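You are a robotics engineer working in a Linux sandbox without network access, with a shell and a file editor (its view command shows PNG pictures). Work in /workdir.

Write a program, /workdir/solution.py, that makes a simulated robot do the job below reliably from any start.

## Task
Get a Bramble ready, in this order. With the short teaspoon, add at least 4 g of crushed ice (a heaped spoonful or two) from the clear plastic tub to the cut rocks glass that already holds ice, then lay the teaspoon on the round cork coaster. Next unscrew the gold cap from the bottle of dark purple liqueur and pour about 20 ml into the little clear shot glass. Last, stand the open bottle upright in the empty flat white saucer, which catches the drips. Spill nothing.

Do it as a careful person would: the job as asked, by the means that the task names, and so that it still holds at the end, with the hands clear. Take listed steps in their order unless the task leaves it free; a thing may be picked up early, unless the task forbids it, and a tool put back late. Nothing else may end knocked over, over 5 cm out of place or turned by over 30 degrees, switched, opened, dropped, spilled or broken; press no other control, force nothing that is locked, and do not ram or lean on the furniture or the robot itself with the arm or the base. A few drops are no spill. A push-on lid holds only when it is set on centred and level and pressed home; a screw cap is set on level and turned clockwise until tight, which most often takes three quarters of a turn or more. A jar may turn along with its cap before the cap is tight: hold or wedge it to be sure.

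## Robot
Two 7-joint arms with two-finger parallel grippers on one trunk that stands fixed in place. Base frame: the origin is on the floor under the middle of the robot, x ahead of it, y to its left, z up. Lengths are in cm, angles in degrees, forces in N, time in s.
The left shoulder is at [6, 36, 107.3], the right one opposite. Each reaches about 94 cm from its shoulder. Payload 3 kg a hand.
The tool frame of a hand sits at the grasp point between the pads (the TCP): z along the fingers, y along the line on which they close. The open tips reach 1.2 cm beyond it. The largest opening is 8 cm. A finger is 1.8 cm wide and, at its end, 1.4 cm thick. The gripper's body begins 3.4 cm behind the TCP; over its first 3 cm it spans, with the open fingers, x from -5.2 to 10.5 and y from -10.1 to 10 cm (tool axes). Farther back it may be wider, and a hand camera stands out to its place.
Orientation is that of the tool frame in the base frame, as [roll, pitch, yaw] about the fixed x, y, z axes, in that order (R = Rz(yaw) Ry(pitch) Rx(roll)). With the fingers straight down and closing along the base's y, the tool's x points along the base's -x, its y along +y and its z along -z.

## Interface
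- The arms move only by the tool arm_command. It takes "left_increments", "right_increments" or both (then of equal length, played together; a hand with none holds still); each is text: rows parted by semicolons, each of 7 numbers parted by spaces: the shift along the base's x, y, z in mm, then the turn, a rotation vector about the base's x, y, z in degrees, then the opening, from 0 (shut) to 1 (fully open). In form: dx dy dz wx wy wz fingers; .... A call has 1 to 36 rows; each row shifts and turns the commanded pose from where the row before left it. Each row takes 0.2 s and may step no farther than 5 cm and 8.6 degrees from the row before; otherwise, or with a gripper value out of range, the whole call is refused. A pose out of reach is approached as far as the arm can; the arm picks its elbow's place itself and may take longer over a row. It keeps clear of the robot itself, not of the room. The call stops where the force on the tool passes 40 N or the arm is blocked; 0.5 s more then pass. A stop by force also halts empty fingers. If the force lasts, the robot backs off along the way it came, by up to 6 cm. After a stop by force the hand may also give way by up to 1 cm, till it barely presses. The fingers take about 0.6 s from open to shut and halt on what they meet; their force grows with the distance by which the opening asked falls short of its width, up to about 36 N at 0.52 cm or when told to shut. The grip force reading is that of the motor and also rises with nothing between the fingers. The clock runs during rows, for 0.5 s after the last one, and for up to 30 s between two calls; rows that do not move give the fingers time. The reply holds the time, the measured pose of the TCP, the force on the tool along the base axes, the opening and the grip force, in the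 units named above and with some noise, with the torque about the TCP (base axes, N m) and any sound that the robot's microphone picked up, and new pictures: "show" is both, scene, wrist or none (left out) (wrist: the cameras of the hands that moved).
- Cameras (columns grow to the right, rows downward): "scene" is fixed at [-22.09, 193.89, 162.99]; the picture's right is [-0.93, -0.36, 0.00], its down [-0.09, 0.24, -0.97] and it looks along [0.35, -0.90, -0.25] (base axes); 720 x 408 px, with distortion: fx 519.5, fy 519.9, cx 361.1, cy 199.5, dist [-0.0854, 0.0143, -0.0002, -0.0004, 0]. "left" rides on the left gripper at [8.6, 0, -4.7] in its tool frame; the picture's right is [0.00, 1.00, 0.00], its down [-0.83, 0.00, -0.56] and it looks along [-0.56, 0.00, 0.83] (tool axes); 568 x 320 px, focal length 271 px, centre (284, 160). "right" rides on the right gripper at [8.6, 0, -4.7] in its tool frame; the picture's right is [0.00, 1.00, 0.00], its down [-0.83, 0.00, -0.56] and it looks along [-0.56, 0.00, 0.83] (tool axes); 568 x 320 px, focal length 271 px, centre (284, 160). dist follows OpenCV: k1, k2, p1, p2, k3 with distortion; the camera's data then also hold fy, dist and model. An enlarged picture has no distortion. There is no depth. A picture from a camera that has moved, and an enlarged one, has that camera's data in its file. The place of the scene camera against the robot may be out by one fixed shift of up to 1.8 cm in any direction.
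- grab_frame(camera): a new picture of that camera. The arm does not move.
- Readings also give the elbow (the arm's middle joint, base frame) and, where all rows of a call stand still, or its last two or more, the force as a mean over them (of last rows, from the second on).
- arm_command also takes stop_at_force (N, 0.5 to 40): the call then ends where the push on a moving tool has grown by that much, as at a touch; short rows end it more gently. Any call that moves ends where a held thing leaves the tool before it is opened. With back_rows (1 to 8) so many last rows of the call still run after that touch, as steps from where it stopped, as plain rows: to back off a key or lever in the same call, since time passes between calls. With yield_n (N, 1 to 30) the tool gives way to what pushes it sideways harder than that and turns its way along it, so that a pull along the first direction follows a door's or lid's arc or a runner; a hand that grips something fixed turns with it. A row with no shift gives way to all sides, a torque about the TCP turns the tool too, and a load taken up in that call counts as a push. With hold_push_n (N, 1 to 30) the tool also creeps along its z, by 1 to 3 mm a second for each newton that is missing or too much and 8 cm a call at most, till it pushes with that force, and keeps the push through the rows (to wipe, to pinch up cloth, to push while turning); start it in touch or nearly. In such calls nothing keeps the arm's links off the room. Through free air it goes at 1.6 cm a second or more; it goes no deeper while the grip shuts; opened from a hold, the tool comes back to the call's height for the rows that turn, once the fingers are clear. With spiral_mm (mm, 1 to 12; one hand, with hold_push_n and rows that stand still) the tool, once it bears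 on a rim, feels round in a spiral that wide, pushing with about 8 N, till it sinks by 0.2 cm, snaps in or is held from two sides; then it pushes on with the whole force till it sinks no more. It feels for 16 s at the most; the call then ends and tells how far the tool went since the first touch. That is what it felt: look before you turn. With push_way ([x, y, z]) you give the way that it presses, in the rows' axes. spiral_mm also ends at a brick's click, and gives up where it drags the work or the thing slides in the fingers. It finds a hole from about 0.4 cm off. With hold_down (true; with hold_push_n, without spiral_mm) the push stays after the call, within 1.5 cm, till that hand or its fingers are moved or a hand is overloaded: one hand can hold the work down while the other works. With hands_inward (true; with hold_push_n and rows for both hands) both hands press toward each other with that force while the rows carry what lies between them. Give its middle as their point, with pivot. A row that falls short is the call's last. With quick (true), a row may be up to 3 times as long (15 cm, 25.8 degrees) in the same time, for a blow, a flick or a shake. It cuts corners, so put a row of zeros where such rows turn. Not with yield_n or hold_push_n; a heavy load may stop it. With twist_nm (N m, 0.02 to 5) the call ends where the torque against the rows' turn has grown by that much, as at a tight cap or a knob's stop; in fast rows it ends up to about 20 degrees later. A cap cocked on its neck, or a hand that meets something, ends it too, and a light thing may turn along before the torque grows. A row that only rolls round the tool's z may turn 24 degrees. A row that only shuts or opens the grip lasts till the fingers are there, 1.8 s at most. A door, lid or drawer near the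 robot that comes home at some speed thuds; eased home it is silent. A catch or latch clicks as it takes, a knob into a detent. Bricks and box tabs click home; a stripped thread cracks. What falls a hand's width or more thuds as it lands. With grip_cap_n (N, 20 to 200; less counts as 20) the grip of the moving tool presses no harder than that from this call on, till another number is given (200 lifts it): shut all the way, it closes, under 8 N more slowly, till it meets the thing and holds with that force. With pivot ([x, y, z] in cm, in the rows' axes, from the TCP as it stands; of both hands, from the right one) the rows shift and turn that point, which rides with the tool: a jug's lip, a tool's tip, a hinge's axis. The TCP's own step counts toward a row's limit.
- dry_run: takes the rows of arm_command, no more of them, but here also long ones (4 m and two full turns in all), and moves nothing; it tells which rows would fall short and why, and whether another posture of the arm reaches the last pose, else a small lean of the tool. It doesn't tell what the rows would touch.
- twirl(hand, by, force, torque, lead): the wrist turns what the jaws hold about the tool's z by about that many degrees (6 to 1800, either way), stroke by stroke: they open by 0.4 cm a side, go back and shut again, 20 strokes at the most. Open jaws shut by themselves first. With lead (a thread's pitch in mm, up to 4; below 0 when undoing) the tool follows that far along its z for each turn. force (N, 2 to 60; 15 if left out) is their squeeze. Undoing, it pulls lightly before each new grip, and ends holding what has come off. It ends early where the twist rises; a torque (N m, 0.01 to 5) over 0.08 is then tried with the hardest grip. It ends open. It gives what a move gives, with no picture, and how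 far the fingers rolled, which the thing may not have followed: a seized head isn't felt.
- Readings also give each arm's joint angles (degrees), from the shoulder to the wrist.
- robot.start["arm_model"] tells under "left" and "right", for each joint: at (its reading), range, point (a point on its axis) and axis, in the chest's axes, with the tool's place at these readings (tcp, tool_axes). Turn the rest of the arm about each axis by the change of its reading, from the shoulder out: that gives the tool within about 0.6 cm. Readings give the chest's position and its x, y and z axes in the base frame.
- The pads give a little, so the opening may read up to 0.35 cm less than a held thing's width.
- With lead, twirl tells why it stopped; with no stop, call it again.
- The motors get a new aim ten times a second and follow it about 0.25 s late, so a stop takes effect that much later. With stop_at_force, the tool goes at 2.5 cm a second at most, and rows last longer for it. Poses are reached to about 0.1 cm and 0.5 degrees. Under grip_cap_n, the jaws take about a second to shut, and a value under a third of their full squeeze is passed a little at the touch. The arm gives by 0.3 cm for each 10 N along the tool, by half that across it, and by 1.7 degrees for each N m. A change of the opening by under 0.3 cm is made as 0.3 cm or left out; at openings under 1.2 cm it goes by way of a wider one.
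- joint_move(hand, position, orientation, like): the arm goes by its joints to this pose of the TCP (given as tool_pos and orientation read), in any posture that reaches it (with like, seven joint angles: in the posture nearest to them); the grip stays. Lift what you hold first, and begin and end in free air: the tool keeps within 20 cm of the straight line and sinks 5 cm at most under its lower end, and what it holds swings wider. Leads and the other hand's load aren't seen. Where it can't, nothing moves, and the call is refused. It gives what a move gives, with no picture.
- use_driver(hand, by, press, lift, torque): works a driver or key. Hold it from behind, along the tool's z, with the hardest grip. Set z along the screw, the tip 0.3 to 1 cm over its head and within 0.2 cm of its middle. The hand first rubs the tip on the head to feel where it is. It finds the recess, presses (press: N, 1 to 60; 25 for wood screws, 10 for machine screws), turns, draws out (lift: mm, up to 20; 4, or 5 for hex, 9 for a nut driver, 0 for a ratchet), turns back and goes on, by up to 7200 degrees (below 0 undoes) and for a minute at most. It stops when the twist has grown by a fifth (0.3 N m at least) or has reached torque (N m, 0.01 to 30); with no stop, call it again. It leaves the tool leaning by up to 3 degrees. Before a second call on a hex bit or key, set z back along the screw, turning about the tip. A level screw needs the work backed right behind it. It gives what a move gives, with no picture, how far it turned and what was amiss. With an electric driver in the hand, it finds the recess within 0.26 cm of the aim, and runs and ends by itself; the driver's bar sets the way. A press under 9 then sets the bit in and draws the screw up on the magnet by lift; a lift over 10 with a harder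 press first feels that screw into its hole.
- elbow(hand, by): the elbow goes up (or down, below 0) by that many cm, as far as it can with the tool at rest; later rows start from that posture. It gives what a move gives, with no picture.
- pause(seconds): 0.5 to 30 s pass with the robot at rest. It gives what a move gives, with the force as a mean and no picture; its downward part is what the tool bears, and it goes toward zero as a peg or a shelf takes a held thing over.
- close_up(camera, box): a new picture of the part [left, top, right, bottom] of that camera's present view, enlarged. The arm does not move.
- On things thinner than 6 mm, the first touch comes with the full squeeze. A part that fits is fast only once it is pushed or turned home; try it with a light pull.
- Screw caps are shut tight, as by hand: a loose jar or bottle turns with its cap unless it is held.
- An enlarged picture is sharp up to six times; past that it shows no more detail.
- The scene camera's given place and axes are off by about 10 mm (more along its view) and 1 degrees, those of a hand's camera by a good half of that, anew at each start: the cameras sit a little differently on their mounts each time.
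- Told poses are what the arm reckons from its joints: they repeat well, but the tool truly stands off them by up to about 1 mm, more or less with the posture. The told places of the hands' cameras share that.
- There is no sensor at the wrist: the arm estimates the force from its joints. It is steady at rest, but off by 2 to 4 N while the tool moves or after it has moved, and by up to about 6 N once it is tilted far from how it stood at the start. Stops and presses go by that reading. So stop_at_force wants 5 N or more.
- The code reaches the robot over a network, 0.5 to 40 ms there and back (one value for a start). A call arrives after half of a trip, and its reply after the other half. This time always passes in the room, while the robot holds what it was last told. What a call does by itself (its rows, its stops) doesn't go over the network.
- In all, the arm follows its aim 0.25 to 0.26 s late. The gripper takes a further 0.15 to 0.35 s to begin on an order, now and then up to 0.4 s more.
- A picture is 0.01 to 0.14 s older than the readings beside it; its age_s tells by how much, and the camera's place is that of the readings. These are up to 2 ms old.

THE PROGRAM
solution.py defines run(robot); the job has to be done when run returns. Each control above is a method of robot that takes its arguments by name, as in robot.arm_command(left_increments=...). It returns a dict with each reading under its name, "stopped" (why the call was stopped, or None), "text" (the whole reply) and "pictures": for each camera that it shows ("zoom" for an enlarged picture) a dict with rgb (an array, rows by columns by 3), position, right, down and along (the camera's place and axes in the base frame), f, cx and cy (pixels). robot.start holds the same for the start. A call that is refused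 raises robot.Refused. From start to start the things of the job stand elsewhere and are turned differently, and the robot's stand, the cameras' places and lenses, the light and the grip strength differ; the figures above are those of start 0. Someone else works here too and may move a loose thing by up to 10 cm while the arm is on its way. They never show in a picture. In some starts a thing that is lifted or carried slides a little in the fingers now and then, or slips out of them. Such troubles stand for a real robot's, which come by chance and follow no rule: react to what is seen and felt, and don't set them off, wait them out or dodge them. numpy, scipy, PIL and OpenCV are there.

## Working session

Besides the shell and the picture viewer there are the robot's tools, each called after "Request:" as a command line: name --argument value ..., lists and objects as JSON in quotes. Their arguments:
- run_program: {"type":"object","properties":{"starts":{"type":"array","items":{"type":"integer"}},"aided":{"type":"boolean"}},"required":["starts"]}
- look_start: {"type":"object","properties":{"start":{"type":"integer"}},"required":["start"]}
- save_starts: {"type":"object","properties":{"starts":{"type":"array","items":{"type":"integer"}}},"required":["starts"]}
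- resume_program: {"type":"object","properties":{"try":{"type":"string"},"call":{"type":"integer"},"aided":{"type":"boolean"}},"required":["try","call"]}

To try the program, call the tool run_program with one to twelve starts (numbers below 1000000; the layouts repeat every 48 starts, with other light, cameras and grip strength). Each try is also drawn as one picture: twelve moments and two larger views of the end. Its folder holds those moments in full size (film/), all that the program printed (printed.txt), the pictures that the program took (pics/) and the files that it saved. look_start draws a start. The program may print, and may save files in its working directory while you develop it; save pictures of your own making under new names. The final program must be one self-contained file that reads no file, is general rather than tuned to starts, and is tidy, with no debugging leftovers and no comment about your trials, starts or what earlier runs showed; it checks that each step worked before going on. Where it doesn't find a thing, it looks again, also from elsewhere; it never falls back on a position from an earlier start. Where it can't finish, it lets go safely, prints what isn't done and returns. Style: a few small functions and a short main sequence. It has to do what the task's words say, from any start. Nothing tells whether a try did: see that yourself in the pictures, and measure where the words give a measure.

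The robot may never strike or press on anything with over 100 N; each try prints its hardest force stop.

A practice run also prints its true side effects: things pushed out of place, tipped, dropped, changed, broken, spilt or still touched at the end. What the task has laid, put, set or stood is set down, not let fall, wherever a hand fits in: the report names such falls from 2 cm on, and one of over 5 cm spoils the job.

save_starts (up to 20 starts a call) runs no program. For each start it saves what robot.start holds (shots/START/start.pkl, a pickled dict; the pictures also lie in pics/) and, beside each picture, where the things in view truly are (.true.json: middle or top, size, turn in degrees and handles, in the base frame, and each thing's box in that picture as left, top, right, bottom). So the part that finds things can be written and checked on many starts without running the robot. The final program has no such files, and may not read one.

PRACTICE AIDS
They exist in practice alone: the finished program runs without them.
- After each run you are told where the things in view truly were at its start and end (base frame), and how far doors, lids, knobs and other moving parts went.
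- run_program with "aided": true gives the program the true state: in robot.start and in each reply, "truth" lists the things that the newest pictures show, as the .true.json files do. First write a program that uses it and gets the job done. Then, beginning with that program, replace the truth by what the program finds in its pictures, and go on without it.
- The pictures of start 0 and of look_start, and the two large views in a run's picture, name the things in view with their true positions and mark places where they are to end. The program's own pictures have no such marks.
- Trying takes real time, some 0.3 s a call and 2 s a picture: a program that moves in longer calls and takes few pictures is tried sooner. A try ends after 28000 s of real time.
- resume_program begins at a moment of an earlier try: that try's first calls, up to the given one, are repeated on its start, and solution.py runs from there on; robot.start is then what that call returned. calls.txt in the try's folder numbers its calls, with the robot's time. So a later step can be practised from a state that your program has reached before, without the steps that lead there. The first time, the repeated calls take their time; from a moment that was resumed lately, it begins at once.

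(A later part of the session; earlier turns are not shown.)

```bash
cd /workdir && cat build.sh build_aided.sh && wc -l dev/p*.py && cat dev/p1_motion.py
```

```text
cat dev/p1_motion.py dev/p2_camera.py dev/p2b_vision.py dev/p2c_looks.py dev/p3_job.py > solution.py
cat dev/p1_motion.py dev/p2_camera.py dev/p2b_vision.py dev/p2c_looks.py dev/p3_job.py dev/trace.py dev/spy.py > solution.py
  438 dev/p1_motion.py
   74 dev/p2_camera.py
  208 dev/p2b_vision.py
  142 dev/p2c_looks.py
  576 dev/p3_job.py
 1438 total
"""Get a Bramble ready: spoon ice into the rocks glass, then pour a shot of liqueur.

Lengths are in cm and angles in degrees, in the base frame. A pose is (position, axes),
a path is a list of poses, and a thing's place on the counter is (x, y, yaw).
"""
from contextlib import suppress
from itertools import product

import cv2
import numpy as np
from scipy.optimize import least_squares
from scipy.spatial.distance import cdist
from scipy.spatial.transform import Rotation

COUNTER = 90.0
TRAVEL_HEIGHT = 33.0
LEAST_BEND = 20.0
UP = np.array([0.0, 0.0, 1.0])
RANDOM = np.random.default_rng(0)

# Half length, half width, corner radius and height of each thing.
SHAPES = {
    "tub": (8.9, 6.3, 2.3, 8.6),
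    "rocks glass": (4.1, 4.1, 4.1, 9.6),
    "teaspoon": (7.0, 1.45, 1.45, 1.4),
    "coaster": (5.0, 5.0, 5.0, 0.6),
    "bottle": (3.0, 3.0, 3.0, 22.6),
    "shot glass": (2.5, 2.5, 2.5, 6.0),
    "saucer": (6.8, 6.8, 6.8, 1.8),
    "cap": (1.55, 1.55, 1.55, 2.0),
}

# The hand camera's place and its right, down and along axes, in the tool frame.
CAMERA_PLACE = np.array([8.6, 0.0, -4.7])
CAMERA_AXES = np.array([[0.0, 1.0, 0.0], [-0.827, 0.0, -0.562], [-0.562, 0.0, 0.827]])

# Balls (x, y, z, radius) in the tool frame that cover the gripper's body, camera and wrist.
HAND_BALLS = np.array(
    [(x, y, -4.5, 1.0) for x in (-0.9, 0.9) for y in np.linspace(-9.2, 9.2, 9)]
    + [(0, y, -7.6, 3.2 - abs(y) / 12) for y in np.linspace(-7.8, 7.8, 7)]
    + [(-3.6, 0, -5.6, 2.0), (8.4, 0, -5.6, 2.1), (5, 0, -7.5, 1.2), (5, 5, -13, 2.8)]
    + [(0, 0, z, 5.2) for z in (-13, -17, -21, -25)])
NO_BALLS = np.zeros((0, 4))

# Balls that cover the forearm: the share of the way from wrist to elbow, the offset along the wrist's axis, the radius.
FOREARM = np.array([(0, -8, 5.5), (0.25, -7, 4.5), (0, 0, 6), (0.25, 0, 7), (0.5, 0, 7.5), (0.75, 0, 7), (1, 0, 7)])
BARE_ARM = len(FOREARM) + len(HAND_BALLS)

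# Balls that cover what is carried, about the middle of its foot.
LOAD_BALLS = {
    "teaspoon": np.array([(5.6, 0, 1.2, 1.3), (3.7, 0, 1.2, 1.3)] + [(x, 0, 1.1 + x / 8, 0.5) for x in range(-7, 3)]),
    "bottle": np.array([(0, 0, z, 3.0) for z in (3, 5.5, 8, 10.5, 12.5)] + [(0, 0, z, 1.45) for z in (17, 19, 21)]
                       + [(2.2 * np.cos(a), 2.2 * np.sin(a), 0.8, 0.9) for a in np.arange(8) * np.pi / 4]),
    "cap": np.array([(0, 0, 1.0, 1.6)]),
}

# Elbow-up postures from which the inverse kinematics sets out, one for each way of the wrist.
POSTURES = np.array([(0, 10, 0, 100, j5, 70, j7) for j5 in (-100, 0, 100) for j7 in (-150, -45, 60)], float)


class Setback(Exception):
    """A step did not go as it should."""


class NoWay(Setback):
    """None of the paths in question is clear."""


# ---------------------------------------------------------------- geometry

def spin(axis, angle):
    return Rotation.from_rotvec(np.multiply.outer(angle, np.asarray(axis, float)), degrees=True).as_matrix()


def toward(heading):
    return np.array([np.cos(np.radians(heading)), np.sin(np.radians(heading)), 0.0])


def bearing(vector):
    return np.degrees(np.arctan2(vector[1], vector[0]))


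def swing(a, b):
    """The smaller angle between two headings."""
    return abs((a - b + 180) % 360 - 180)


def over(place, height=0.0):
    return np.array([place[0], place[1], COUNTER + height])


def apart(a, b):
    return np.hypot(a[0] - b[0], a[1] - b[1])


def raised(pose, by):
    return pose[0] + by * UP, pose[1]


def placed(balls, position, axes):
    """Balls given in a frame's own axes, for one or many poses of that frame."""
    centres = position[..., None, :] + balls[:, :3] @ np.swapaxes(axes, -1, -2)
    return np.concatenate([centres, np.broadcast_to(balls[:, 3:], (*centres.shape[:-1], 1))], -1)


def tool_axes(heading, lean):
    """The camera's side faces the heading; the fingers swing that way from straight down by lean."""
    return spin(UP, heading) @ spin((0, 1, 0), -lean) @ np.diag([1.0, -1.0, -1.0])


def view_pose(point, distance, heading, down):
    """The camera looks along the heading and down at the point, which shows clear of the fingers."""
    axes = tool_axes(heading + 180, down - 63)
    sight = np.cos(np.radians(down)) * toward(heading) - np.sin(np.radians(down)) * UP
    return point - distance * sight - axes @ CAMERA_PLACE, axes


def gaps(balls, blocks):
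    """The distance from each ball to the nearest block. The tub and the rocks glass count by their walls only."""
    least = np.full(balls.shape[:-1], 99.0)
    for name, (x, y, yaw), (length, width, corner, height) in blocks:
        local = np.abs((balls[..., :2] - (x, y)) @ spin(UP, yaw)[:2, :2]) - (length - corner, width - corner)
        side = np.linalg.norm(np.maximum(local, 0), axis=-1) + np.minimum(local.max(-1), 0) - corner
        top = balls[..., 2] - COUNTER - height
        if name in ("tub", "rocks glass"):
            side = np.maximum(side, -side - 0.8 + 0.1 * np.minimum(top, 0))
        gap = np.hypot(np.maximum(side, 0), np.maximum(top, 0)) + np.minimum(np.maximum(side, top), 0)
        least = np.minimum(least, gap - balls[..., 3])
    return least


# ---------------------------------------------------------------- the arms

class Linkage:
    """Kinematics of one arm, for many postures at once."""

    def __init__(self, start, name):
        model, chest = start["arm_model"][name], np.array(start["chest axes"])
        self.zero = np.array(model["at"])
        self.low, self.high = np.array(model["range"]).T
        self.low[3] = LEAST_BEND
        self.points = np.array(model["point"]) @ chest + start["chest position"]
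        self.axes = np.array(model["axis"]) @ chest
        self.tcp = np.array(model["tcp"]) @ chest + start["chest position"]
        self.tool = Rotation.from_matrix((np.array(model["tool_axes"]) @ chest).T).as_matrix()

    def forward(self, q):
        """The tool's position and axes, the joints' points, and the Jacobian (30 cm weigh as a radian)."""
        turn, shift, points, axes = np.tile(np.eye(3), (len(q), 1, 1)), np.zeros((len(q), 3)), [], []
        for j in range(7):
            points.append(turn @ self.points[j] + shift)
            axes.append(turn @ self.axes[j])
            turn = turn @ spin(self.axes[j], q[:, j] - self.zero[j])
            shift = points[j] - turn @ self.points[j]
        tcp, points, axes = turn @ self.tcp + shift, np.stack(points, 1), np.stack(axes, 1)
        jacobian = np.concatenate([np.cross(axes, tcp[:, None] - points) / 30, axes], 2).transpose(0, 2, 1)
        return tcp, turn @ self.tool, points, jacobian

    def solve(self, q, position, axes, rounds, power):
        """The postures near q that reach the poses, and whether they do.

        The elbow gives way to keep the joints from their limits: only near them if the power is high.
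        """
        for left in range(rounds, -1, -1):
            tcp, tool, _, jacobian = self.forward(q)
            twist = Rotation.from_matrix(axes @ tool.transpose(0, 2, 1)).as_rotvec()
            error = np.concatenate([(position - tcp) / 30, twist], 1)[..., None]
            if left == 0:
                return q, np.linalg.norm(error[..., 0], axis=1) < 0.01
            drift = -0.3 * (left > 2) * ((2 * q - self.low - self.high) / (self.high - self.low))[..., None] ** power
            back = jacobian.transpose(0, 2, 1)
            step = (drift + back @ np.linalg.solve(jacobian @ back + 0.002 * np.eye(6), error - jacobian @ drift))[..., 0]
            step /= np.maximum(1, np.abs(step).max(1, keepdims=True) / 0.4)
            q = np.clip(q + np.degrees(step), self.low, self.high)


class Arm:
    """One arm with its gripper and camera."""

    def __init__(self, bar, name):
        self.bar, self.name = bar, name
        self.linkage = Linkage(bar.robot.start, name)
        self.shoulder = self.linkage.points[0]
        self.opening = 1.0
        self.held, self.hold = None, None
        self.camera_error = np.zeros(6)

    def read(self, what):
        return np.array(self.bar.reading[f"{self.name}_{what}"], float)

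    @property
    def other(self):
        return next(arm for arm in self.bar.arms if arm is not self)

    @property
    def pose(self):
        return self.read("tool_pos"), Rotation.from_euler("xyz", self.read("orientation"), degrees=True).as_matrix()

    @property
    def load_pose(self):
        position, axes = self.pose
        return position + axes @ self.hold[0], axes @ self.hold[1]

    @property
    def load_place(self):
        position, axes = self.load_pose
        return position[0], position[1], bearing(axes[:, 0])

    @property
    def lost_load(self):
        return self.held is not None and self.read("width") < (5.3 if self.held == "bottle" else 0.07)

    def check_grip(self):
        if self.lost_load:
            raise Setback(f"the {self.held} has slipped out")

    def forget_load(self):
        """Record that the load has left the hand, and is on the counter below it."""
        self.bar.places[self.held], self.held = self.load_place, None

    def note_load(self, name, position, axes):
        """Record that the hand holds this thing, which has this pose now."""
        tcp, tool = self.pose
        self.held, self.hold = name, (tool.T @ (position - tcp), tool.T @ axes)
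        self.bar.places.pop(name, None)

    def carrying(self, position, axes, point=(0, 0, 0)):
        """The tool's pose that gives the load these axes and brings a point of it to the position."""
        tool = axes @ self.hold[1].T
        return position - axes @ point - tool @ self.hold[0], tool

    def aloft(self, pose):
        """A pose at travelling height over this one, drawn in if it is far from the shoulder."""
        position, axes = pose
        wrist = position - 20 * axes[:, 2]
        inward = max(0.0, apart(wrist, self.shoulder) - 64) * toward(bearing(self.shoulder - wrist))
        return over(position + inward, max(TRAVEL_HEIGHT, position[2] - COUNTER)), axes

    def riding(self):
        """Balls in the tool frame that cover the hand, the fingers and the load, in that order."""
        half = self.read("width") / 2
        fingers = [(0, side * (half + r - 0.3), z, r) for side in (-1, 1) for z, r in ((0.2, 1.0), (-2.0, 1.4))]
        return np.concatenate([HAND_BALLS, fingers, placed(LOAD_BALLS[self.held], *self.hold) if self.held else NO_BALLS])

    def balls(self, q=None):
        """Balls that cover the forearm and all that rides on it, in these postures or the present one."""
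        tcp, tool, points, jacobian = self.linkage.forward(self.read("joint angles")[None] if q is None else q)
        wrist, elbow = points[:, 5], points[:, 3]
        centres = wrist[:, None] + FOREARM[:, :2] @ np.stack([elbow - wrist, jacobian[:, 3:, 5]], 1)
        forearm = np.dstack([centres, np.broadcast_to(FOREARM[:, 2], centres.shape[:2])])
        return np.concatenate([forearm, placed(self.riding(), tcp, tool)], 1)

    def strain(self, q, blocks, others):
        """How near postures come to a collision, a joint's limit or a singularity; inf if too near."""
        balls = self.balls(q)
        body = balls[:, :BARE_ARM]
        room = np.minimum(gaps(balls, blocks).min(1), (body[..., 2] - body[..., 3]).min(1) - COUNTER)
        elbowroom = (cdist(balls[..., :3].reshape(-1, 3), others[:, :3]) - others[:, 3]).min(1).reshape(len(q), -1)
        play = np.minimum(q - self.linkage.low, self.linkage.high - q).min(1)
        jacobian = self.linkage.forward(q)[3]
        agility = np.sqrt(np.abs(np.linalg.eigvalsh(jacobian @ jacobian.transpose(0, 2, 1))[:, 0]))
        ease = np.stack([room / 2.5, (elbowroom - balls[..., 3]).min(1) / 8, play / 30, agility / 0.3])
        return np.where(ease.min(0) > 0.12, (np.log(np.clip(ease, 0.1, 1)) ** 2).sum(0) + (q[:, 2] / 80) ** 4, np.inf)

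    def least_strain(self, poses, skip):
        """The strain of the easiest posture for each of the poses."""
        positions, axes = (np.repeat([pose[part] for pose in poses], len(POSTURES), axis=0) for part in (0, 1))
        q, reached = self.linkage.solve(np.tile(POSTURES, (len(poses), 1)), positions, axes, 22, power=3)
        return np.where(reached, self.strain(q, self.bar.blocks(skip), self.other.balls()[0]), np.inf).reshape(len(poses), -1).min(1)

    def rehearse(self, positions, axes, cost, jump, blocks, others):
        """Follow paths in thought: the cheapest one's index and its postures, or None if all fail."""
        here = self.read("joint angles")
        seeds = np.vstack([here, POSTURES]) if jump else here[None]
        index, q = np.repeat(np.arange(len(cost)), len(seeds)), np.tile(seeds, (len(cost), 1))
        cost = cost[index]
        if jump:
            q, reached = self.linkage.solve(q, positions[index, 0], axes[index, 0], 22, power=3)
            cost = cost + np.where(reached, np.abs(q - here).sum(1) / 1500 + (q[:, 2] / 150) ** 2, np.inf)
            for share in np.linspace(1, 0.125, 8):
                cost = cost + (0.5 if share == 1 else 0.05) * self.strain(here + share * (q - here), blocks, others)
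        trail = q[:, None]
        for k in range(1, positions.shape[1]):
            shift = positions[:, k] - positions[:, k - 1]
            twist = Rotation.from_matrix(axes[:, k] @ axes[:, k - 1].transpose(0, 2, 1)).as_rotvec()
            steps = int(max(np.linalg.norm(shift, axis=1).max() / 4, np.linalg.norm(twist, axis=1).max() / 0.3)) + 1
            for share in np.arange(1, steps + 1) / steps:
                clear = np.isfinite(cost)
                index, q, cost, trail = index[clear], q[clear], cost[clear], trail[clear]
                if not len(q):
                    return None
                turned = Rotation.from_rotvec(share * twist[index]).as_matrix() @ axes[index, k - 1]
                q, reached = self.linkage.solve(q, positions[index, k - 1] + share * shift[index], turned, 5, power=7)
                cost = cost + np.where(reached, self.strain(q, blocks, others), np.inf) * 2 / steps / positions.shape[1]
            trail = np.concatenate([trail, q[:, None]], 1)
        best = np.argmin(cost)
        return (index[best], trail[best]) if np.isfinite(cost[best]) else None

    def plan(self, paths, dislike=0.0, skip=(), jump=True, others=None):
        """Choose an easy, clear path of little dislike: its index and the postures along it, or None.

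        With jump the arm goes by its joints to a pose above the path, else in a straight line.
        """
        if not paths:
            return None
        blocks, others = self.bar.blocks(skip), self.other.balls()[0] if others is None else others
        paths = [[self.aloft(path[0]) if jump else self.pose] + path for path in paths]
        positions, axes = (np.array([[pose[part] for pose in path] for path in paths]) for part in (0, 1))
        room = gaps(placed(self.riding(), positions[:, 1:], axes[:, 1:]), blocks).min((1, 2))
        dislike = np.where(room > 0.3, dislike + np.maximum(0, 1 - room / 2.5) ** 2, np.inf) + self.bar.variety * RANDOM.random(len(room))
        order, batch = np.argsort(dislike)[:np.isfinite(dislike).sum()], 50 if jump else 400
        for first in range(0, len(order), batch):
            some = order[first:first + batch]
            found = self.rehearse(positions[some], axes[some], dislike[some], jump, blocks, others)
            if found:
                return some[found[0]], found[1]
        return None

    def act(self, control, **arguments):
        """Use one of the robot's controls; returns why it stopped early, if it did."""
        self.bar.reading = getattr(self.bar.robot, control)(**arguments)
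        return self.bar.reading["stopped"]

    def increments(self, rows):
        text = "; ".join(" ".join(f"{value:.3f}" for value in (*row, self.opening)) for row in rows)
        return {f"{self.name}_increments": text}

    def legs(self, path, start=None):
        """The shift (mm) and turn that lead to each pose of the path in turn, from the start or the present pose."""
        return [np.r_[10 * (to[0] - at[0]), Rotation.from_matrix(to[1] @ at[1].T).as_rotvec(degrees=True)]
                for at, to in zip([start or self.pose] + path, path)]

    def can_follow(self, path):
        count = 36 // len(path)
        reply = self.bar.robot.dry_run(**self.increments(np.repeat(self.legs(path), count, axis=0) / count))
        return "row " not in str(reply.get(f"{self.name} hand would fall short"))

    def play(self, rows, **stops):
        for first in range(0, len(rows), 36):
            if self.act("arm_command", **self.increments(rows[first:first + 36]), **stops):
                return self.bar.reading["stopped"]
        return None

    def follow(self, path, pace=4.0, **stops):
        """Go through the poses in straight lines, by pace cm a row at the most."""
        rows, (position, axes) = [], path[-1]
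        for leg in self.legs(path):
            count = int(max(np.linalg.norm(leg[:3]) / 10 / pace, np.linalg.norm(leg[3:]) / min(8, 2 + 2 * pace))) + 1
            rows += [leg / count] * count
        stopped = self.play(rows, **stops)
        if stopped or np.linalg.norm(self.pose[0] - position) > 0.8 or np.trace(axes @ self.pose[1].T) < 2.997:
            raise Setback(f"the {self.name} arm did not get there: {stopped or 'it fell short'}")

    def grip(self, opening):
        self.opening = opening
        self.play([np.zeros(6)])

    def rise(self):
        if self.pose[0][2] < COUNTER + TRAVEL_HEIGHT - 3:
            paths = [[raised(self.pose, lift), self.aloft(self.pose)] for lift in (12, 6, 1)]
            plan = next(self.straight_way(paths), None)
            self.follow(paths[plan[0]] if plan else next(filter(self.can_follow, paths), paths[-1]))

    def reach(self, paths, dislike=0.0, skip=(), others=None):
        """Swing over to the first pose of the easiest clear path, and return that path's index."""
        self.rise()
        dislike = np.zeros(len(paths)) + dislike
        while plan := self.plan(paths, dislike, skip, True, others):
            index, trail = plan
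            position, axes = self.aloft(paths[index][0])
            with suppress(self.bar.robot.Refused):
                self.act("joint_move", hand=self.name, position=position.tolist(), like=trail[0].tolist(),
                         orientation=Rotation.from_matrix(axes).as_euler("xyz", degrees=True).tolist())
                if self.can_follow(paths[index]):
                    self.follow(paths[index][:1])
                    return index
            dislike[index] = np.inf
        raise NoWay(f"the {self.name} arm has no clear way")

    def straight_way(self, paths, dislike=0.0, skip=()):
        """The clear paths that the arm can follow from where it is, as plans, the easiest first."""
        dislike = np.zeros(len(paths)) + dislike
        while plan := self.plan(paths, dislike, skip, jump=False):
            if self.can_follow(paths[plan[0]]):
                yield plan
            dislike[plan[0]] = np.inf

    def glide(self, paths, dislike=0.0, skip=(), pace=1.7):
        """Carry a load gently through the first two poses of the easiest clear path; return its index."""
        for index, _ in self.straight_way(paths, dislike, skip):
            self.follow(paths[index][:2], pace)
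            return index
        raise NoWay(f"the {self.name} arm has no clear way")

    def park(self):
        """Wait high up on the arm's own side."""
        side = np.sign(self.shoulder[1])
        headings = side * np.array([35, 55, 15])
        self.reach([[(over(self.shoulder + 42 * toward(h), 42), tool_axes(h + 180, 0))] for h in headings], [0, 0.3, 0.6])


class Bar:
    """The robot, and what it knows of the counter."""

    def __init__(self, robot):
        self.robot, self.reading = robot, robot.start
        self.arms = [Arm(self, "left"), Arm(self, "right")]
        self.places, self.variety = {}, 0.0
        self.edge, self.clutter = None, []
        self.ice_sites, self.spoonfuls, self.depth_poured = [], 0.0, 0.0

    def blocks(self, skip=()):
        return self.clutter + [(name, place, SHAPES[name]) for name, place in self.places.items() if name not in skip]

    def arm_for(self, name, point):
        """The arm that holds the thing, else the one nearer to the point."""
        return min(self.arms, key=lambda arm: (arm.held != name, apart(arm.shoulder, point)))

    def spot(self, along, depth):
        """The point so far to the right along the counter's front edge, and so far in from it."""
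        return over(self.edge) + along * toward(self.edge[2] - 90) + depth * toward(self.edge[2])

    def along_and_depth(self, point):
        return [(over(point) - over(self.edge)) @ toward(self.edge[2] + turn) for turn in (-90, 0)]

    def fence(self, left, right):
        """Keep out of the bar tools at the back of the counter and whatever stands beyond these ends."""
        walls = [(0, 31 + 200, 1.0), (0, 34 + 200, 10.0), (0, 37 + 200, 19.0), (0, 52 + 200, 60.0),
                 (left - 200, 200, 7.0), (right + 200, 200, 2.5), (right + 203, 200, 7.0), (right + 200, 22 + 200, 16.0)]
        self.clutter = [("clutter", (*self.spot(along, depth)[:2], self.edge[2]), (200, 200, 0, height))
                        for along, depth, height in walls]

    def free_spots(self, near, radius, margin):
        """Points on the open counter near a point, with this much room all round."""
        along, _ = self.along_and_depth(near)
        spots = np.array([self.spot(along + a, d) for a, d in product(np.arange(-radius, radius, 3), np.arange(margin + 1, 30, 3))])
        room = gaps(np.column_stack([spots, np.zeros(len(spots))]), [(n.upper(), p, s) for n, p, s in self.blocks()])
        return list(spots[room > margin])
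```

```bash
cd /workdir && cat dev/p3_job.py
```

```text
# ---------------------------------------------------------------- picking and placing

def unmoved(before, after):
    return apart(before, after) < 1.2 and swing(before[2], after[2]) < 6


def approach(arm, name, ways_to, skip=(), looks=1, gently=False):
    """Follow the best path to a thing through its first poses and look from each, as it may be moved.

    ways_to gives the paths to a place, and their dislike. Returns the path's index and the path, fitted to where the thing is now.
    """
    confirmed = False
    for _ in range(5):
        expected = arm.bar.places[name]
        index = (arm.glide if gently else arm.reach)(*ways_to(expected), skip)
        path = ways_to(expected)[0][index]
        for stage in range(looks):
            if stage:
                arm.follow([path[stage]], pace=2.0)
            seen, place = sight(snapshot(arm), name), arm.bar.places[name]
            if not ((seen or confirmed) and unmoved(expected, place)):
                break
            path = ways_to(place)[0][index]
        else:
            return index, path
        if stage:
            arm.follow(path[stage - 1::-1], pace=2.0)
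        confirmed = not seen and apart(find(arm.bar, name), expected) < 1.2
        if not seen and not arm.other.held:
            arm.other.park()
    raise Setback(f"the {name} does not stay in one place")


def close_on(arm, name, widths):
    arm.grip(0.0)
    if not widths[0] < arm.read("width") < widths[1]:
        arm.grip(min(1.0, widths[1] / 8 + 0.2))
        raise Setback(f"the fingers missed the {name}")


def touch_down(arm, pose):
    """Lower the tool to about this pose, feeling for the touch."""
    arm.follow([raised(pose, 1.5)], pace=2.0, stop_at_force=15)
    for force in (5, 8, 12):
        rows = int((arm.pose[0][2] - pose[0][2] + 0.7) / 0.12) + 1
        if not arm.play([(0, 0, -1.2, 0, 0, 0)] * rows, stop_at_force=force) or arm.pose[0][2] < pose[0][2] + 0.35:
            break
    if arm.pose[0][2] > pose[0][2] + 1.0:
        raise Setback(f"something is in the way of the {arm.name} hand")


def set_down(arm, pose, opening):
    arm.check_grip()
    touch_down(arm, pose)
    arm.forget_load()
    arm.grip(opening)


def put_aside(arm, poses, dislike, opening):
    """Put the load down at the easiest of these poses of the tool."""
    set_down(arm, poses[arm.reach([[raised(pose, 12), pose] for pose in poses], dislike)], opening)
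    arm.rise()


# ---------------------------------------------------------------- the ice

HANDLE_END, HANDLE_FLAT = -5.3, 0.3

# Holds on the teaspoon: how far from its middle toward the bowl the fingers press and then close, their turn and lean, and a cost.
WORKING_HOLDS = [(HANDLE_END, along, 0, lean, abs(along + 2.3) / 3 + abs(lean - 36) / 40)
                 for along in (-2.3, -1.5, -3.2) for lean in (36, 25)]
SHIFTING_HOLDS = [(press, along, turn, lean, 8 + 2 * (press == along) + abs(lean - 15) / 100)
                  for along in (1.0, -2.3, -3.8) for press in (HANDLE_END, along) for turn in (0, 180) for lean in (-10, 0, 15, 30, 40)]

# A stroke through the ice: the bowl's advance, its height over the ice and its pitch.
STROKE = [(-3.5, 1.1, 40), (-1.5, -1.6, 40), (0, -2.4, 33), (0.6, -1.8, 25), (0.6, 0.6, 20)]
SHALLOWEST_ICE = 4.4

# For emptying the spoon: its advance and height from the middle of the rocks glass's foot, and the share of the full pitch.
TIPPING = [(-0.9, 13.5, 0), (-1.0, 11.9, 0.35), (-0.6, 11.7, 1)]


def way_to_spoon(place, hold):
    """The path for a hold: two poses above the teaspoon, the press on it, and the grasp."""
    press, along, turn, lean, _ = hold
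    middle, axes = over(place, 1.4 + abs(lean) / 130), tool_axes(place[2] + turn, lean)
    grasp = middle + along * toward(place[2]), axes
    return [raised(grasp, 13), raised(grasp, 5), (middle + press * toward(place[2]) + (press - HANDLE_END) / 10 * UP, axes), grasp]


def hold_costs(arm, places, holds):
    """For each place of the teaspoon, how awkward the easiest of these holds would be."""
    strains = arm.least_strain([pose for place, hold in product(places, holds) for pose in way_to_spoon(place, hold)[2:]], ["teaspoon"])
    return (strains.reshape(len(places), len(holds), 2).sum(2) + [hold[-1] for hold in holds]).min(1)


def spoon_room(bar, place):
    """How far the teaspoon would be at this place from other things, and from the counter's edge."""
    balls = np.array([(*(over(place) + along * toward(place[2])), 1.5) for along in range(-7, 8, 2)])
    return min(gaps(balls, bar.blocks(["teaspoon"])).min(), *(bar.along_and_depth(end)[1] - 1 for end in balls[[0, -1]]))


def bowl_at(arm, point, heading, pitch, aslant=0):
    """The tool's pose that has the teaspoon's bowl at the point, and tipped forward or so much aslant."""
    return arm.carrying(point, spin(UP, heading) @ spin(toward(90 + aslant), pitch), BOWL)


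def spoon_landing(arm, place, height, pitch):
    """The tool's pose that brings the teaspoon to rest at a place, on its bowl first if it is pitched."""
    return bowl_at(arm, over(place, height) + spin(UP, place[2]) @ BOWL, place[2], pitch)


def put_spoon_aside(arm):
    """Lay the teaspoon nearby, where there is room to take its handle for scooping."""
    bar, here = arm.bar, arm.load_place
    places = [(*spot[:2], here[2] + turn) for spot in bar.free_spots(here, 30, 2.5) for turn in range(0, 360, 20)]
    places = [place for place in places if spoon_room(bar, place) > 2]
    dislike = hold_costs(arm, places, WORKING_HOLDS[:1]) + [apart(place, here) / 30 + swing(place[2], here[2]) / 400 for place in places]
    put_aside(arm, [spoon_landing(arm, place, 0, pitch) for place, pitch in product(places, (0, 18))],
              np.add.outer(dislike, (0, 2)).ravel(), 0.35)


def drag_spoon(arm):
    """Draw the teaspoon along the counter under the fingertips, to where it lies more in the open."""
    bar, here = arm.bar, np.array(arm.bar.places["teaspoon"])
    shifts = np.array([distance * toward(heading) for distance, heading in product((2, 4, 6, 9, 12), range(0, 360, 20))])
    clear = [spoon_room(bar, here + shift) > 1.5 and spoon_room(bar, here + shift / 2) > 0 for shift in shifts]
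    costs = np.where(clear, hold_costs(arm, here + shifts, WORKING_HOLDS[:1] + SHIFTING_HOLDS[2::5]), np.inf) + np.hypot(*shifts.T[:2]) / 10
    presses = [(along, along, turn, lean, along > 0) for along, turn, lean in product((HANDLE_END, BOWL[0]), range(0, 360, 30), (36, 20, 0, -20))]
    options = list(product(np.argsort(costs)[:8], presses))

    def drags(place):
        ways = [(way_to_spoon(place, hold), shifts[best]) for best, hold in options]
        return [[*way[:3], (way[2][0] + shift, way[2][1])] for way, shift in ways], [costs[best] + hold[-1] for best, hold in options]

    arm.grip(0.0)
    index, path = approach(arm, "teaspoon", drags, skip=["teaspoon"], looks=2)
    touch_down(arm, path[2])
    (position, axes), shift = raised(arm.pose, -0.2), shifts[options[index][0]]
    arm.follow([(position, axes), (position + shift, axes)], pace=0.5, stop_at_force=25)
    arm.follow([raised(arm.pose, 13)], pace=2.0)
    bar.places["teaspoon"] = tuple(bar.places["teaspoon"] + shift)
    find(bar, "teaspoon", arm)


def press_level(arm, path):
    """Press on the teaspoon's handle: a spoon that lies rolled would turn on edge between the pads."""
    place = arm.bar.places["teaspoon"]
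    arm.grip(0.0)
    touch_down(arm, path[2])
    arm.follow([raised(arm.pose, 1.5), path[1]], pace=2.0)
    arm.grip(0.35)
    if not (sight(snapshot(arm), "teaspoon") and unmoved(place, arm.bar.places["teaspoon"])):
        raise Setback("the teaspoon has been moved")


def take_spoon(arm):
    """Take the teaspoon by its handle; where the hand has no room for that, first move it elsewhere."""
    holds = WORKING_HOLDS + SHIFTING_HOLDS

    def grasps(place):
        return [way_to_spoon(place, hold) for hold in holds], [hold[-1] for hold in holds]

    for _ in range(4):
        arm.grip(0.35)
        try:
            index, path = approach(arm, "teaspoon", grasps, skip=["teaspoon"], looks=2)
        except NoWay:
            drag_spoon(arm)
            continue
        press_level(arm, path)
        place = arm.bar.places["teaspoon"]
        above, *_, grasp = way_to_spoon(place, holds[index])
        with suppress(Setback):
            arm.follow([grasp], pace=0.5, stop_at_force=10)
        close_on(arm, "teaspoon", (0.1, 1.3))
        arm.note_load("teaspoon", over(place), spin(UP, place[2]))
        arm.follow([above], pace=2.0)
        if index < len(WORKING_HOLDS):
            return
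        put_spoon_aside(arm)
    raise Setback("there is no room to take the teaspoon's handle")


def check_spoon(arm):
    """Hold the empty teaspoon over the bare counter, to see how it sits in the fingers now."""
    arm.check_grip()
    if arm.read("width") < HANDLE_FLAT:
        raise Setback("the teaspoon has turned on edge")
    position, axes = arm.load_pose
    here = position + axes @ BOWL
    options = list(product(arm.bar.free_spots(here, 25, 6), (0, -40, 40)))
    with suppress(Setback):
        arm.glide([[bowl_at(arm, over(spot, 13.5), bearing(axes[:, 0]) + turn, 0)] for spot, turn in options],
                  [apart(spot, here) / 20 + abs(turn) / 100 for spot, turn in options], pace=4.0)
    refit(arm, [snapshot(arm)], "empty bowl", (1, 0, 0.15), (3.0, 30))


def scoop(arm, sites):
    """Fill the spoon at the best of the sites: points on the ice, in the tub's own axes. Returns that site."""
    options = list(product([site for site in sites if site[2] > SHALLOWEST_ICE - 1], (0, 180), (0, -20, 20), (0, 8)))

    def strokes(tub):
        paths = []
        for site, way, slant, steeper in options:
            point, heading = over(tub) + spin(UP, tub[2]) @ np.maximum(site, (-9, -9, SHALLOWEST_ICE)), tub[2] + way + slant
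            lifted = over(point + 0.6 * toward(heading), 13)
            paths.append([bowl_at(arm, over(point - 3.5 * toward(heading), 18), heading, 10),
                          bowl_at(arm, over(point - 3.5 * toward(heading), 13), heading, 40)]
                         + [bowl_at(arm, point + s * toward(heading) + z * UP, heading, pitch + steeper) for s, z, pitch in STROKE]
                         + [bowl_at(arm, lifted - 2 * UP, heading, 20), bowl_at(arm, lifted, heading, 0)])
        return paths, [-site[2] / 2 + abs(slant) / 100 + steeper / 10 for site, _, slant, steeper in options]

    index, path = approach(arm, "tub", strokes, looks=2)
    arm.follow(path[2:3], pace=2.0, stop_at_force=15)
    with suppress(Setback):
        arm.follow(path[3:-2], pace=0.5, stop_at_force=15)
    arm.follow(path[-2:], pace=1.0)
    return options[index][0]


def tip_into_glass(arm):
    """Empty the spoon into the rocks glass; returns how many spoonfuls went in."""
    turns = list(product(range(-240, 241, 30), range(-60, 61, 20), (0, -35, 35), (0, 12)))
    position, axes = arm.load_pose

    def tips(glass):
        halfway, heading = over((position + axes @ BOWL + over(glass)) / 2, 13.5), bearing(axes[:, 0])
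        paths = [[bowl_at(arm, halfway, heading + before / 2, 0)] for before, *_ in turns]
        for (path, (before, during, aslant, flatter)), (advance, height, share) in product(zip(paths, turns), TIPPING):
            way = heading + before + during * share
            path.append(bowl_at(arm, over(glass, height) + advance * toward(way + aslant), way, share * (85 - flatter), aslant))
        return paths, np.abs(turns) @ (1 / 900, 1 / 900, 1 / 60, 1 / 50)

    _, path = approach(arm, "rocks glass", tips, gently=True)
    load = spoonfuls(arm)
    arm.follow(path[1:], pace=1.5)
    arm.act("pause", seconds=0.7)
    arm.follow(path[2:0:-1])
    return max(0.0, load - spoonfuls(arm))


def add_ice(bar):
    arm = bar.arm_for("teaspoon", bar.places["tub"])
    if not arm.held:
        arm.other.park()
        bar.ice_sites = ice_sites(arm)
        take_spoon(arm)
    for _ in range(3):
        check_spoon(arm)
        taken = scoop(arm, bar.ice_sites)
        bar.ice_sites = [site - UP * (apart(site, taken) < 2.5) for site in bar.ice_sites]
        bar.spoonfuls += tip_into_glass(arm)
        if bar.spoonfuls > 1.5:
            return
    raise Setback("the spoon brings up too little ice")


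def lay_spoon(bar):
    arm = bar.arm_for("teaspoon", bar.places["tub"])
    if not arm.held:
        take_spoon(arm)
    check_spoon(arm)
    options = list(product(range(0, 360, 20), (0, 9, 18)))

    def landings(coaster):
        poses = [spoon_landing(arm, (*(over(coaster) - 0.6 * toward(heading))[:2], heading), 0.5, pitch) for heading, pitch in options]
        return [[raised(pose, 13), raised(pose, 4), pose] for pose in poses], [pitch / 9 for _, pitch in options]

    _, (above, _, landing) = approach(arm, "coaster", landings, skip=["coaster"], looks=2)
    set_down(arm, landing, 0.35)
    arm.follow([above])
    if apart(find(bar, "teaspoon", arm), find(bar, "coaster", arm)) > 2.5:
        raise Setback("the teaspoon is not on the coaster")
    arm.park()


# ---------------------------------------------------------------- the liqueur

MEASURE = 20.0
LIP = np.array([0.0, 0.0, 22.3])
CARRY_HEIGHT = 11.5
STEEPEST_TILT = 100.0


def take_bottle(bar):
    """Take the bottle round its body from the side, unless it is held already; returns the arm that holds it."""
    arm = bar.arm_for("bottle", np.add(bar.places.get("bottle", 0), bar.places["saucer"]) / 2)
    options = list(product(range(0, 360, 15), (9.3, 10.5)))

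    def grasps(place):
        return ([[(over(place, height + up) - back * toward(heading), tool_axes(heading, 88))
                  for back, up in ((9.3, 9), (5.3, 6), (2.8, 5), (0.3, 0))] for heading, height in options],
                [(height - 9.3) / 4 for _, height in options])

    if not arm.held:
        arm.other.park()
        arm.grip(1.0)
        index, path = approach(arm, "bottle", grasps, skip=["bottle"], looks=3)
        arm.follow(path[-1:], pace=0.7, stop_at_force=12)
        close_on(arm, "bottle", (5.4, 6.3))
        arm.note_load("bottle", over(bar.places["bottle"]), spin(UP, options[index][0]))
    return arm


def upright(arm, point, heading):
    return arm.carrying(point, spin(UP, heading))


def carry_bottle(arm, spots, dislike, skip=()):
    """Carry the bottle upright to above the easiest of these spots; returns the tool's pose down there."""
    here, paths, costs = arm.load_place, [], []
    for (spot, cost), height, turn, early in product(zip(spots, dislike), (4.5, 8, CARRY_HEIGHT), range(-160, 161, 20), (0, 0.6)):
        paths.append([upright(arm, over(here, height), here[2] + early * turn),
                      upright(arm, over(spot, height), here[2] + turn), upright(arm, over(spot, 0.5), here[2] + turn)])
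        costs.append(cost + height / 30 + abs(turn) / 400 + early / 3)
    return raised(paths[arm.glide(paths, costs, skip)][2], -0.5)


def carry_bottle_aside(arm, near):
    spots = sorted(arm.bar.free_spots(near, 40, 5), key=lambda spot: apart(spot, near))[:30:3]
    return carry_bottle(arm, spots, np.linspace(0, 0.6, len(spots)))


def lower_bottle(arm, landing):
    """Lower the bottle until it stands; returns how far it has slid down in the fingers."""
    arm.check_grip()
    with suppress(Setback):
        touch_down(arm, landing)
    return arm.pose[0][2] - landing[0][2]


def release_bottle(arm):
    arm.forget_load()
    arm.grip(1.0)
    position, axes = arm.pose
    with suppress(Setback):
        arm.follow([(position - back * toward(bearing(axes[:, 2])) + up * UP, axes) for back, up in ((2.5, 2), (6, 4), (9, 9))], pace=1.5)


def reach_for_cap(helper):
    """Look at the bottle's top from two sides and bring the open fingers round the cap; returns False if it is off."""
    holder = helper.other
    options = list(product(range(0, 360, 30), (-70, 70)))

    def descents(cap):
        return [[(cap + up * UP, tool_axes(heading + share * turn, 0)) for up, share in ((10, 1), (10, 0), (1.5, 0))] for heading, turn in options]

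    expected = holder.load_pose[0] + 20.6 * holder.load_pose[1][:, 2]
    helper.grip(0.7)
    index = helper.reach(descents(expected), others=holder.balls()[0, :-len(LOAD_BALLS["bottle"])])
    pictures = [snapshot(helper)]
    helper.follow(descents(expected)[index][1:2])
    pictures.append(snapshot(helper))
    cap, score = shifted(pictures, "cap", expected, np.eye(3), (1.6, 1.6, 2), 0.2)
    if shifted(pictures, "neck", holder.load_pose[0], np.eye(3), (1.6, 1.6, 1.2), 0.2)[1] > max(score - 0.08, 0.58):
        return False
    if score < CLEARLY:
        raise Setback("the cap is not to be seen")
    holder.note_load("bottle", holder.load_pose[0] + cap - expected, holder.load_pose[1])
    helper.follow(descents(cap)[index][1:2])
    helper.follow(descents(cap)[index][2:], pace=0.5, stop_at_force=10)
    return True


def unscrew(arm):
    with suppress(Setback):
        for _ in range(3):
            arm.act("twirl", hand=arm.name, by=-720, force=30, torque=1.5, lead=-3)
            if 2.5 < arm.read("width") < 3.25:
                arm.opening = 0.0
                arm.follow([raised(arm.pose, 4)], pace=0.6, stop_at_force=12)
                arm.note_load("cap", arm.pose[0] - 1.5 * UP, spin(UP, bearing(arm.pose[1][:, 0])))
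                return
    arm.grip(0.7)
    raise Setback("the cap does not come off")


def uncap(bar):
    """One hand holds the bottle just clear of the counter, and the other unscrews the cap."""
    holder = take_bottle(bar)
    helper, here = holder.other, holder.load_place
    spots = sorted((spot for spot in bar.free_spots(here, 60, 5) if apart(spot, helper.shoulder) < 64), key=lambda spot: apart(spot, here))[:30:3]
    between = over((holder.shoulder + helper.shoulder) / 2 + (45, 0, 0))
    if lower_bottle(holder, carry_bottle(holder, [*spots, between], [*np.linspace(0, 0.6, len(spots)), 3])) > 0.9:
        release_bottle(holder)
        raise Setback("the bottle has slid in the fingers")
    holder.follow([raised(holder.pose, 0.7)], pace=1.5)
    if reach_for_cap(helper):
        unscrew(helper)
        helper.check_grip()


def put_cap_aside(arm):
    spots = [spot for spot in arm.bar.free_spots(arm.pose[0], 45, 4) if apart(spot, arm.bar.places["shot glass"]) > 12]
    options = list(product(spots, ((180, 0), (120, 0), (240, 0), (0, 20))))
    put_aside(arm, [(over(spot, 1.5 + lean / 40), tool_axes(bearing(spot - arm.shoulder) + turn, lean)) for spot, (turn, lean) in options],
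              [(apart(spot, arm.shoulder) + apart(spot, arm.pose[0]) + lean) / 40 for spot, (_, lean) in options], 0.6)


def put_cap_away(bar):
    for arm in bar.arms:
        if arm.held == "cap":
            try:
                put_cap_aside(arm)
            except Setback:
                arm.park()
                if arm.other.held:
                    carry_bottle_aside(arm.other, bar.places["saucer"])
                raise
            arm.park()


def pouring_pose(arm, glass, way, tilt, lift=0.0):
    """The tool's pose for a way to pour: the neck's heading, the hand's turn from it, and spare height."""
    heading, turn, spare = way
    sine, cosine = np.sin(np.radians(tilt)), np.cos(np.radians(tilt))
    lip = over(glass, max(8.4, 2.4 + 22.3 * cosine + 3 * sine) + spare + lift) - toward(heading) * (0.3 + max(0, 60 - tilt) / 5)
    return arm.carrying(lip, spin(toward(heading + 90), tilt) @ spin(UP, heading + turn), LIP)


def plan_pour(holder, glass):
    """A way to pour for which the other hand's camera can see the glass: the way, its path and that view."""
    watcher, centre, here = holder.other, over(glass, 3.5), holder.load_place
    ways = list(product(range(0, 360, 15), range(-45, 46, 15), (0, 1.5)))
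    paths = [[upright(holder, over(here, CARRY_HEIGHT), here[2])]
             + [pouring_pose(holder, glass, way, tilt, lift) for tilt, lift in ((0, 9), (30, 5), (60, 1), (75, 0), (STEEPEST_TILT, 0))]
             for way in ways]
    across = bearing(watcher.shoulder - holder.shoulder)
    dislike = np.array([abs(turn) / 100 + lift / 4 + swing(heading, across) / 250 for heading, turn, lift in ways])
    for plan in holder.straight_way(paths, dislike):
        heading, others = ways[plan[0]][0], holder.balls(plan[1][-3:]).reshape(-1, 4)
        views = [view for view in product((22, 30, 42), range(0, 360, 15), (15, 25, 35))
                 if swing(view[1], heading) > 50 and clear_sight(watcher, view_pose(centre, *view), centre, "shot glass", others[:len(FOREARM)])]
        awkward = [abs(swing(way, heading) - 100) / 100 + distance / 60 + down / 60 for distance, way, down in views]
        look = watcher.plan([[view_pose(centre, *view)] for view in views], awkward, others=others)
        if look:
            return ways[plan[0]], paths[plan[0]], view_pose(centre, *views[look[0]])
    raise Setback("there is no room to pour")


def trickle(holder, watcher, glass, way, tilt):
    """Tilt the bottle on little by little while the level rises, and tilt it back at the measure."""
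    bar, first = holder.bar, close_up(watcher, over(glass, 5), 6.5)
    seen, fit = locate([first], "shot glass", glass, (0.9, 0.9))
    brightness, settled, limit = wall_brightness(first, seen), True, STEEPEST_TILT
    background = 0 if bar.depth_poured else brightness
    while tilt < limit:
        picture, before = close_up(watcher, over(glass, 5), 6.5), millilitres(bar.depth_poured)
        if limit == STEEPEST_TILT and locate([picture], "shot glass", seen, (0.6, 0.6))[1] < 0.6 * fit:
            raise Setback("the shot glass has been moved")
        wall = wall_brightness(picture, seen)
        bar.depth_poured = min(liquid_depth(background - wall) or bar.depth_poured, bar.depth_poured + (9 if settled else 0.8))
        volume, darkened = millilitres(bar.depth_poured), np.mean(brightness - wall > 0.35)
        if settled and volume > MEASURE - 3:
            return
        if darkened > 0.1:
            limit = min(limit, tilt + 2.5)
        settled = volume + 0.7 * (volume - before) > MEASURE - 1.5
        step = -5 if settled else 0 if volume - before > 1.5 else 0.2 if darkened > 0.003 else 0.5
        if holder.play(holder.legs([pouring_pose(holder, glass, way, tilt + step)], pouring_pose(holder, glass, way, tilt))):
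            raise Setback("the bottle has met something")
        if settled:
            holder.act("pause", seconds=1.0)
        tilt += step
    raise Setback("the level in the shot glass does not rise")


def pour(bar):
    holder = take_bottle(bar)
    with suppress(Setback):
        find(bar, "shot glass", looks=1)
    watcher, glass = holder.other, bar.places["shot glass"]
    watcher.park()
    way, path, view = plan_pour(holder, glass)
    holder.follow(path[:4] + [pouring_pose(holder, glass, way, 70)], pace=2.0)
    try:
        if apart(find(bar, "shot glass"), glass) > 1.2:
            raise Setback("the shot glass is not under the bottle")
        glass, lip = bar.places["shot glass"], holder.load_pose[0] + holder.load_pose[1] @ LIP
        pictures = [close_up(watcher, lip, 6)]
        watcher.park()
        watcher.reach([[view]])
        pictures.append(close_up(watcher, lip, 6))
        refit(holder, [picture for picture in pictures if picture], "neck", UP, (3.5, 10))
        holder.follow([pouring_pose(holder, glass, way, 74)], pace=1.0)
        trickle(holder, watcher, glass, way, 74)
    finally:
        holder.follow([pouring_pose(holder, glass, way, 70)], pace=2.0)
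        watcher.park()
        holder.follow(path[3:0:-1], pace=2.0)


def stand_bottle(bar):
    holder = take_bottle(bar)
    expected = bar.places["saucer"]
    position, axes = carry_bottle(holder, [expected], [0], skip=["saucer"])
    moved = over(find(bar, "saucer")) - over(expected)
    if np.linalg.norm(moved) > 1.5:
        raise Setback("the saucer has been moved")
    lower_bottle(holder, (position + moved + 0.6 * UP, axes))
    release_bottle(holder)
    if apart(find(bar, "bottle", holder), find(bar, "saucer", holder.other)) > 2.5:
        raise Setback("the bottle is not in the saucer")
    for arm in bar.arms:
        arm.park()


# ---------------------------------------------------------------- the job

STEPS = {
    "looking the counter over": survey,
    "adding the ice": add_ice,
    "laying the teaspoon on the coaster": lay_spoon,
    "unscrewing the cap": uncap,
    "putting the cap down": put_cap_away,
    "pouring the liqueur": pour,
    "standing the bottle in the saucer": stand_bottle,
}


def recover(bar, thoroughly):
    """After a setback: clear the empty hands away, and look for what has slipped out of them, or for everything."""
    lost = [arm.held for arm in bar.arms if arm.lost_load]
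    for arm in bar.arms:
        if arm.held in lost:
            arm.forget_load()
            arm.grip(min(1.0, arm.read("width") / 8 + 0.35))
        if not arm.held:
            arm.park()
    for name in list(bar.places) if thoroughly else lost:
        with suppress(Setback):
            find(bar, name)
    for arm in bar.arms:
        if arm.held == "teaspoon" and (arm.read("width") < HANDLE_FLAT or spoonfuls(arm) < 0.8):
            put_spoon_aside(arm)
        if not arm.held:
            arm.park()


def persist(bar, step):
    """Try a step a few times, in ever more varied ways; returns whether it was done."""
    for attempt in range(7):
        bar.variety = 0.25 * max(0, attempt - 1)
        try:
            if attempt:
                recover(bar, thoroughly=attempt % 3 == 0)
            step(bar)
            return True
        except Setback as setback:
            print(f"Setback: {setback}.")
    return False


def let_go(bar):
    """Put down whatever the hands hold, and clear them away."""
    for arm in sorted(bar.arms, key=lambda arm: arm.held == "bottle"):
        with suppress(Setback):
            if arm.held == "bottle":
                lower_bottle(arm, carry_bottle_aside(arm, arm.load_place))
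                release_bottle(arm)
            elif arm.held:
                (put_cap_aside if arm.held == "cap" else put_spoon_aside)(arm)
            arm.park()


def run(robot):
    bar = Bar(robot)
    for done, step in enumerate(STEPS.values()):
        if not persist(bar, step):
            let_go(bar)
            print("Not done:", ", ".join(list(STEPS)[done:]) + ".")
            return
    print(f"Done: the ice is in, and {millilitres(bar.depth_poured):.0f} ml are poured.")
```

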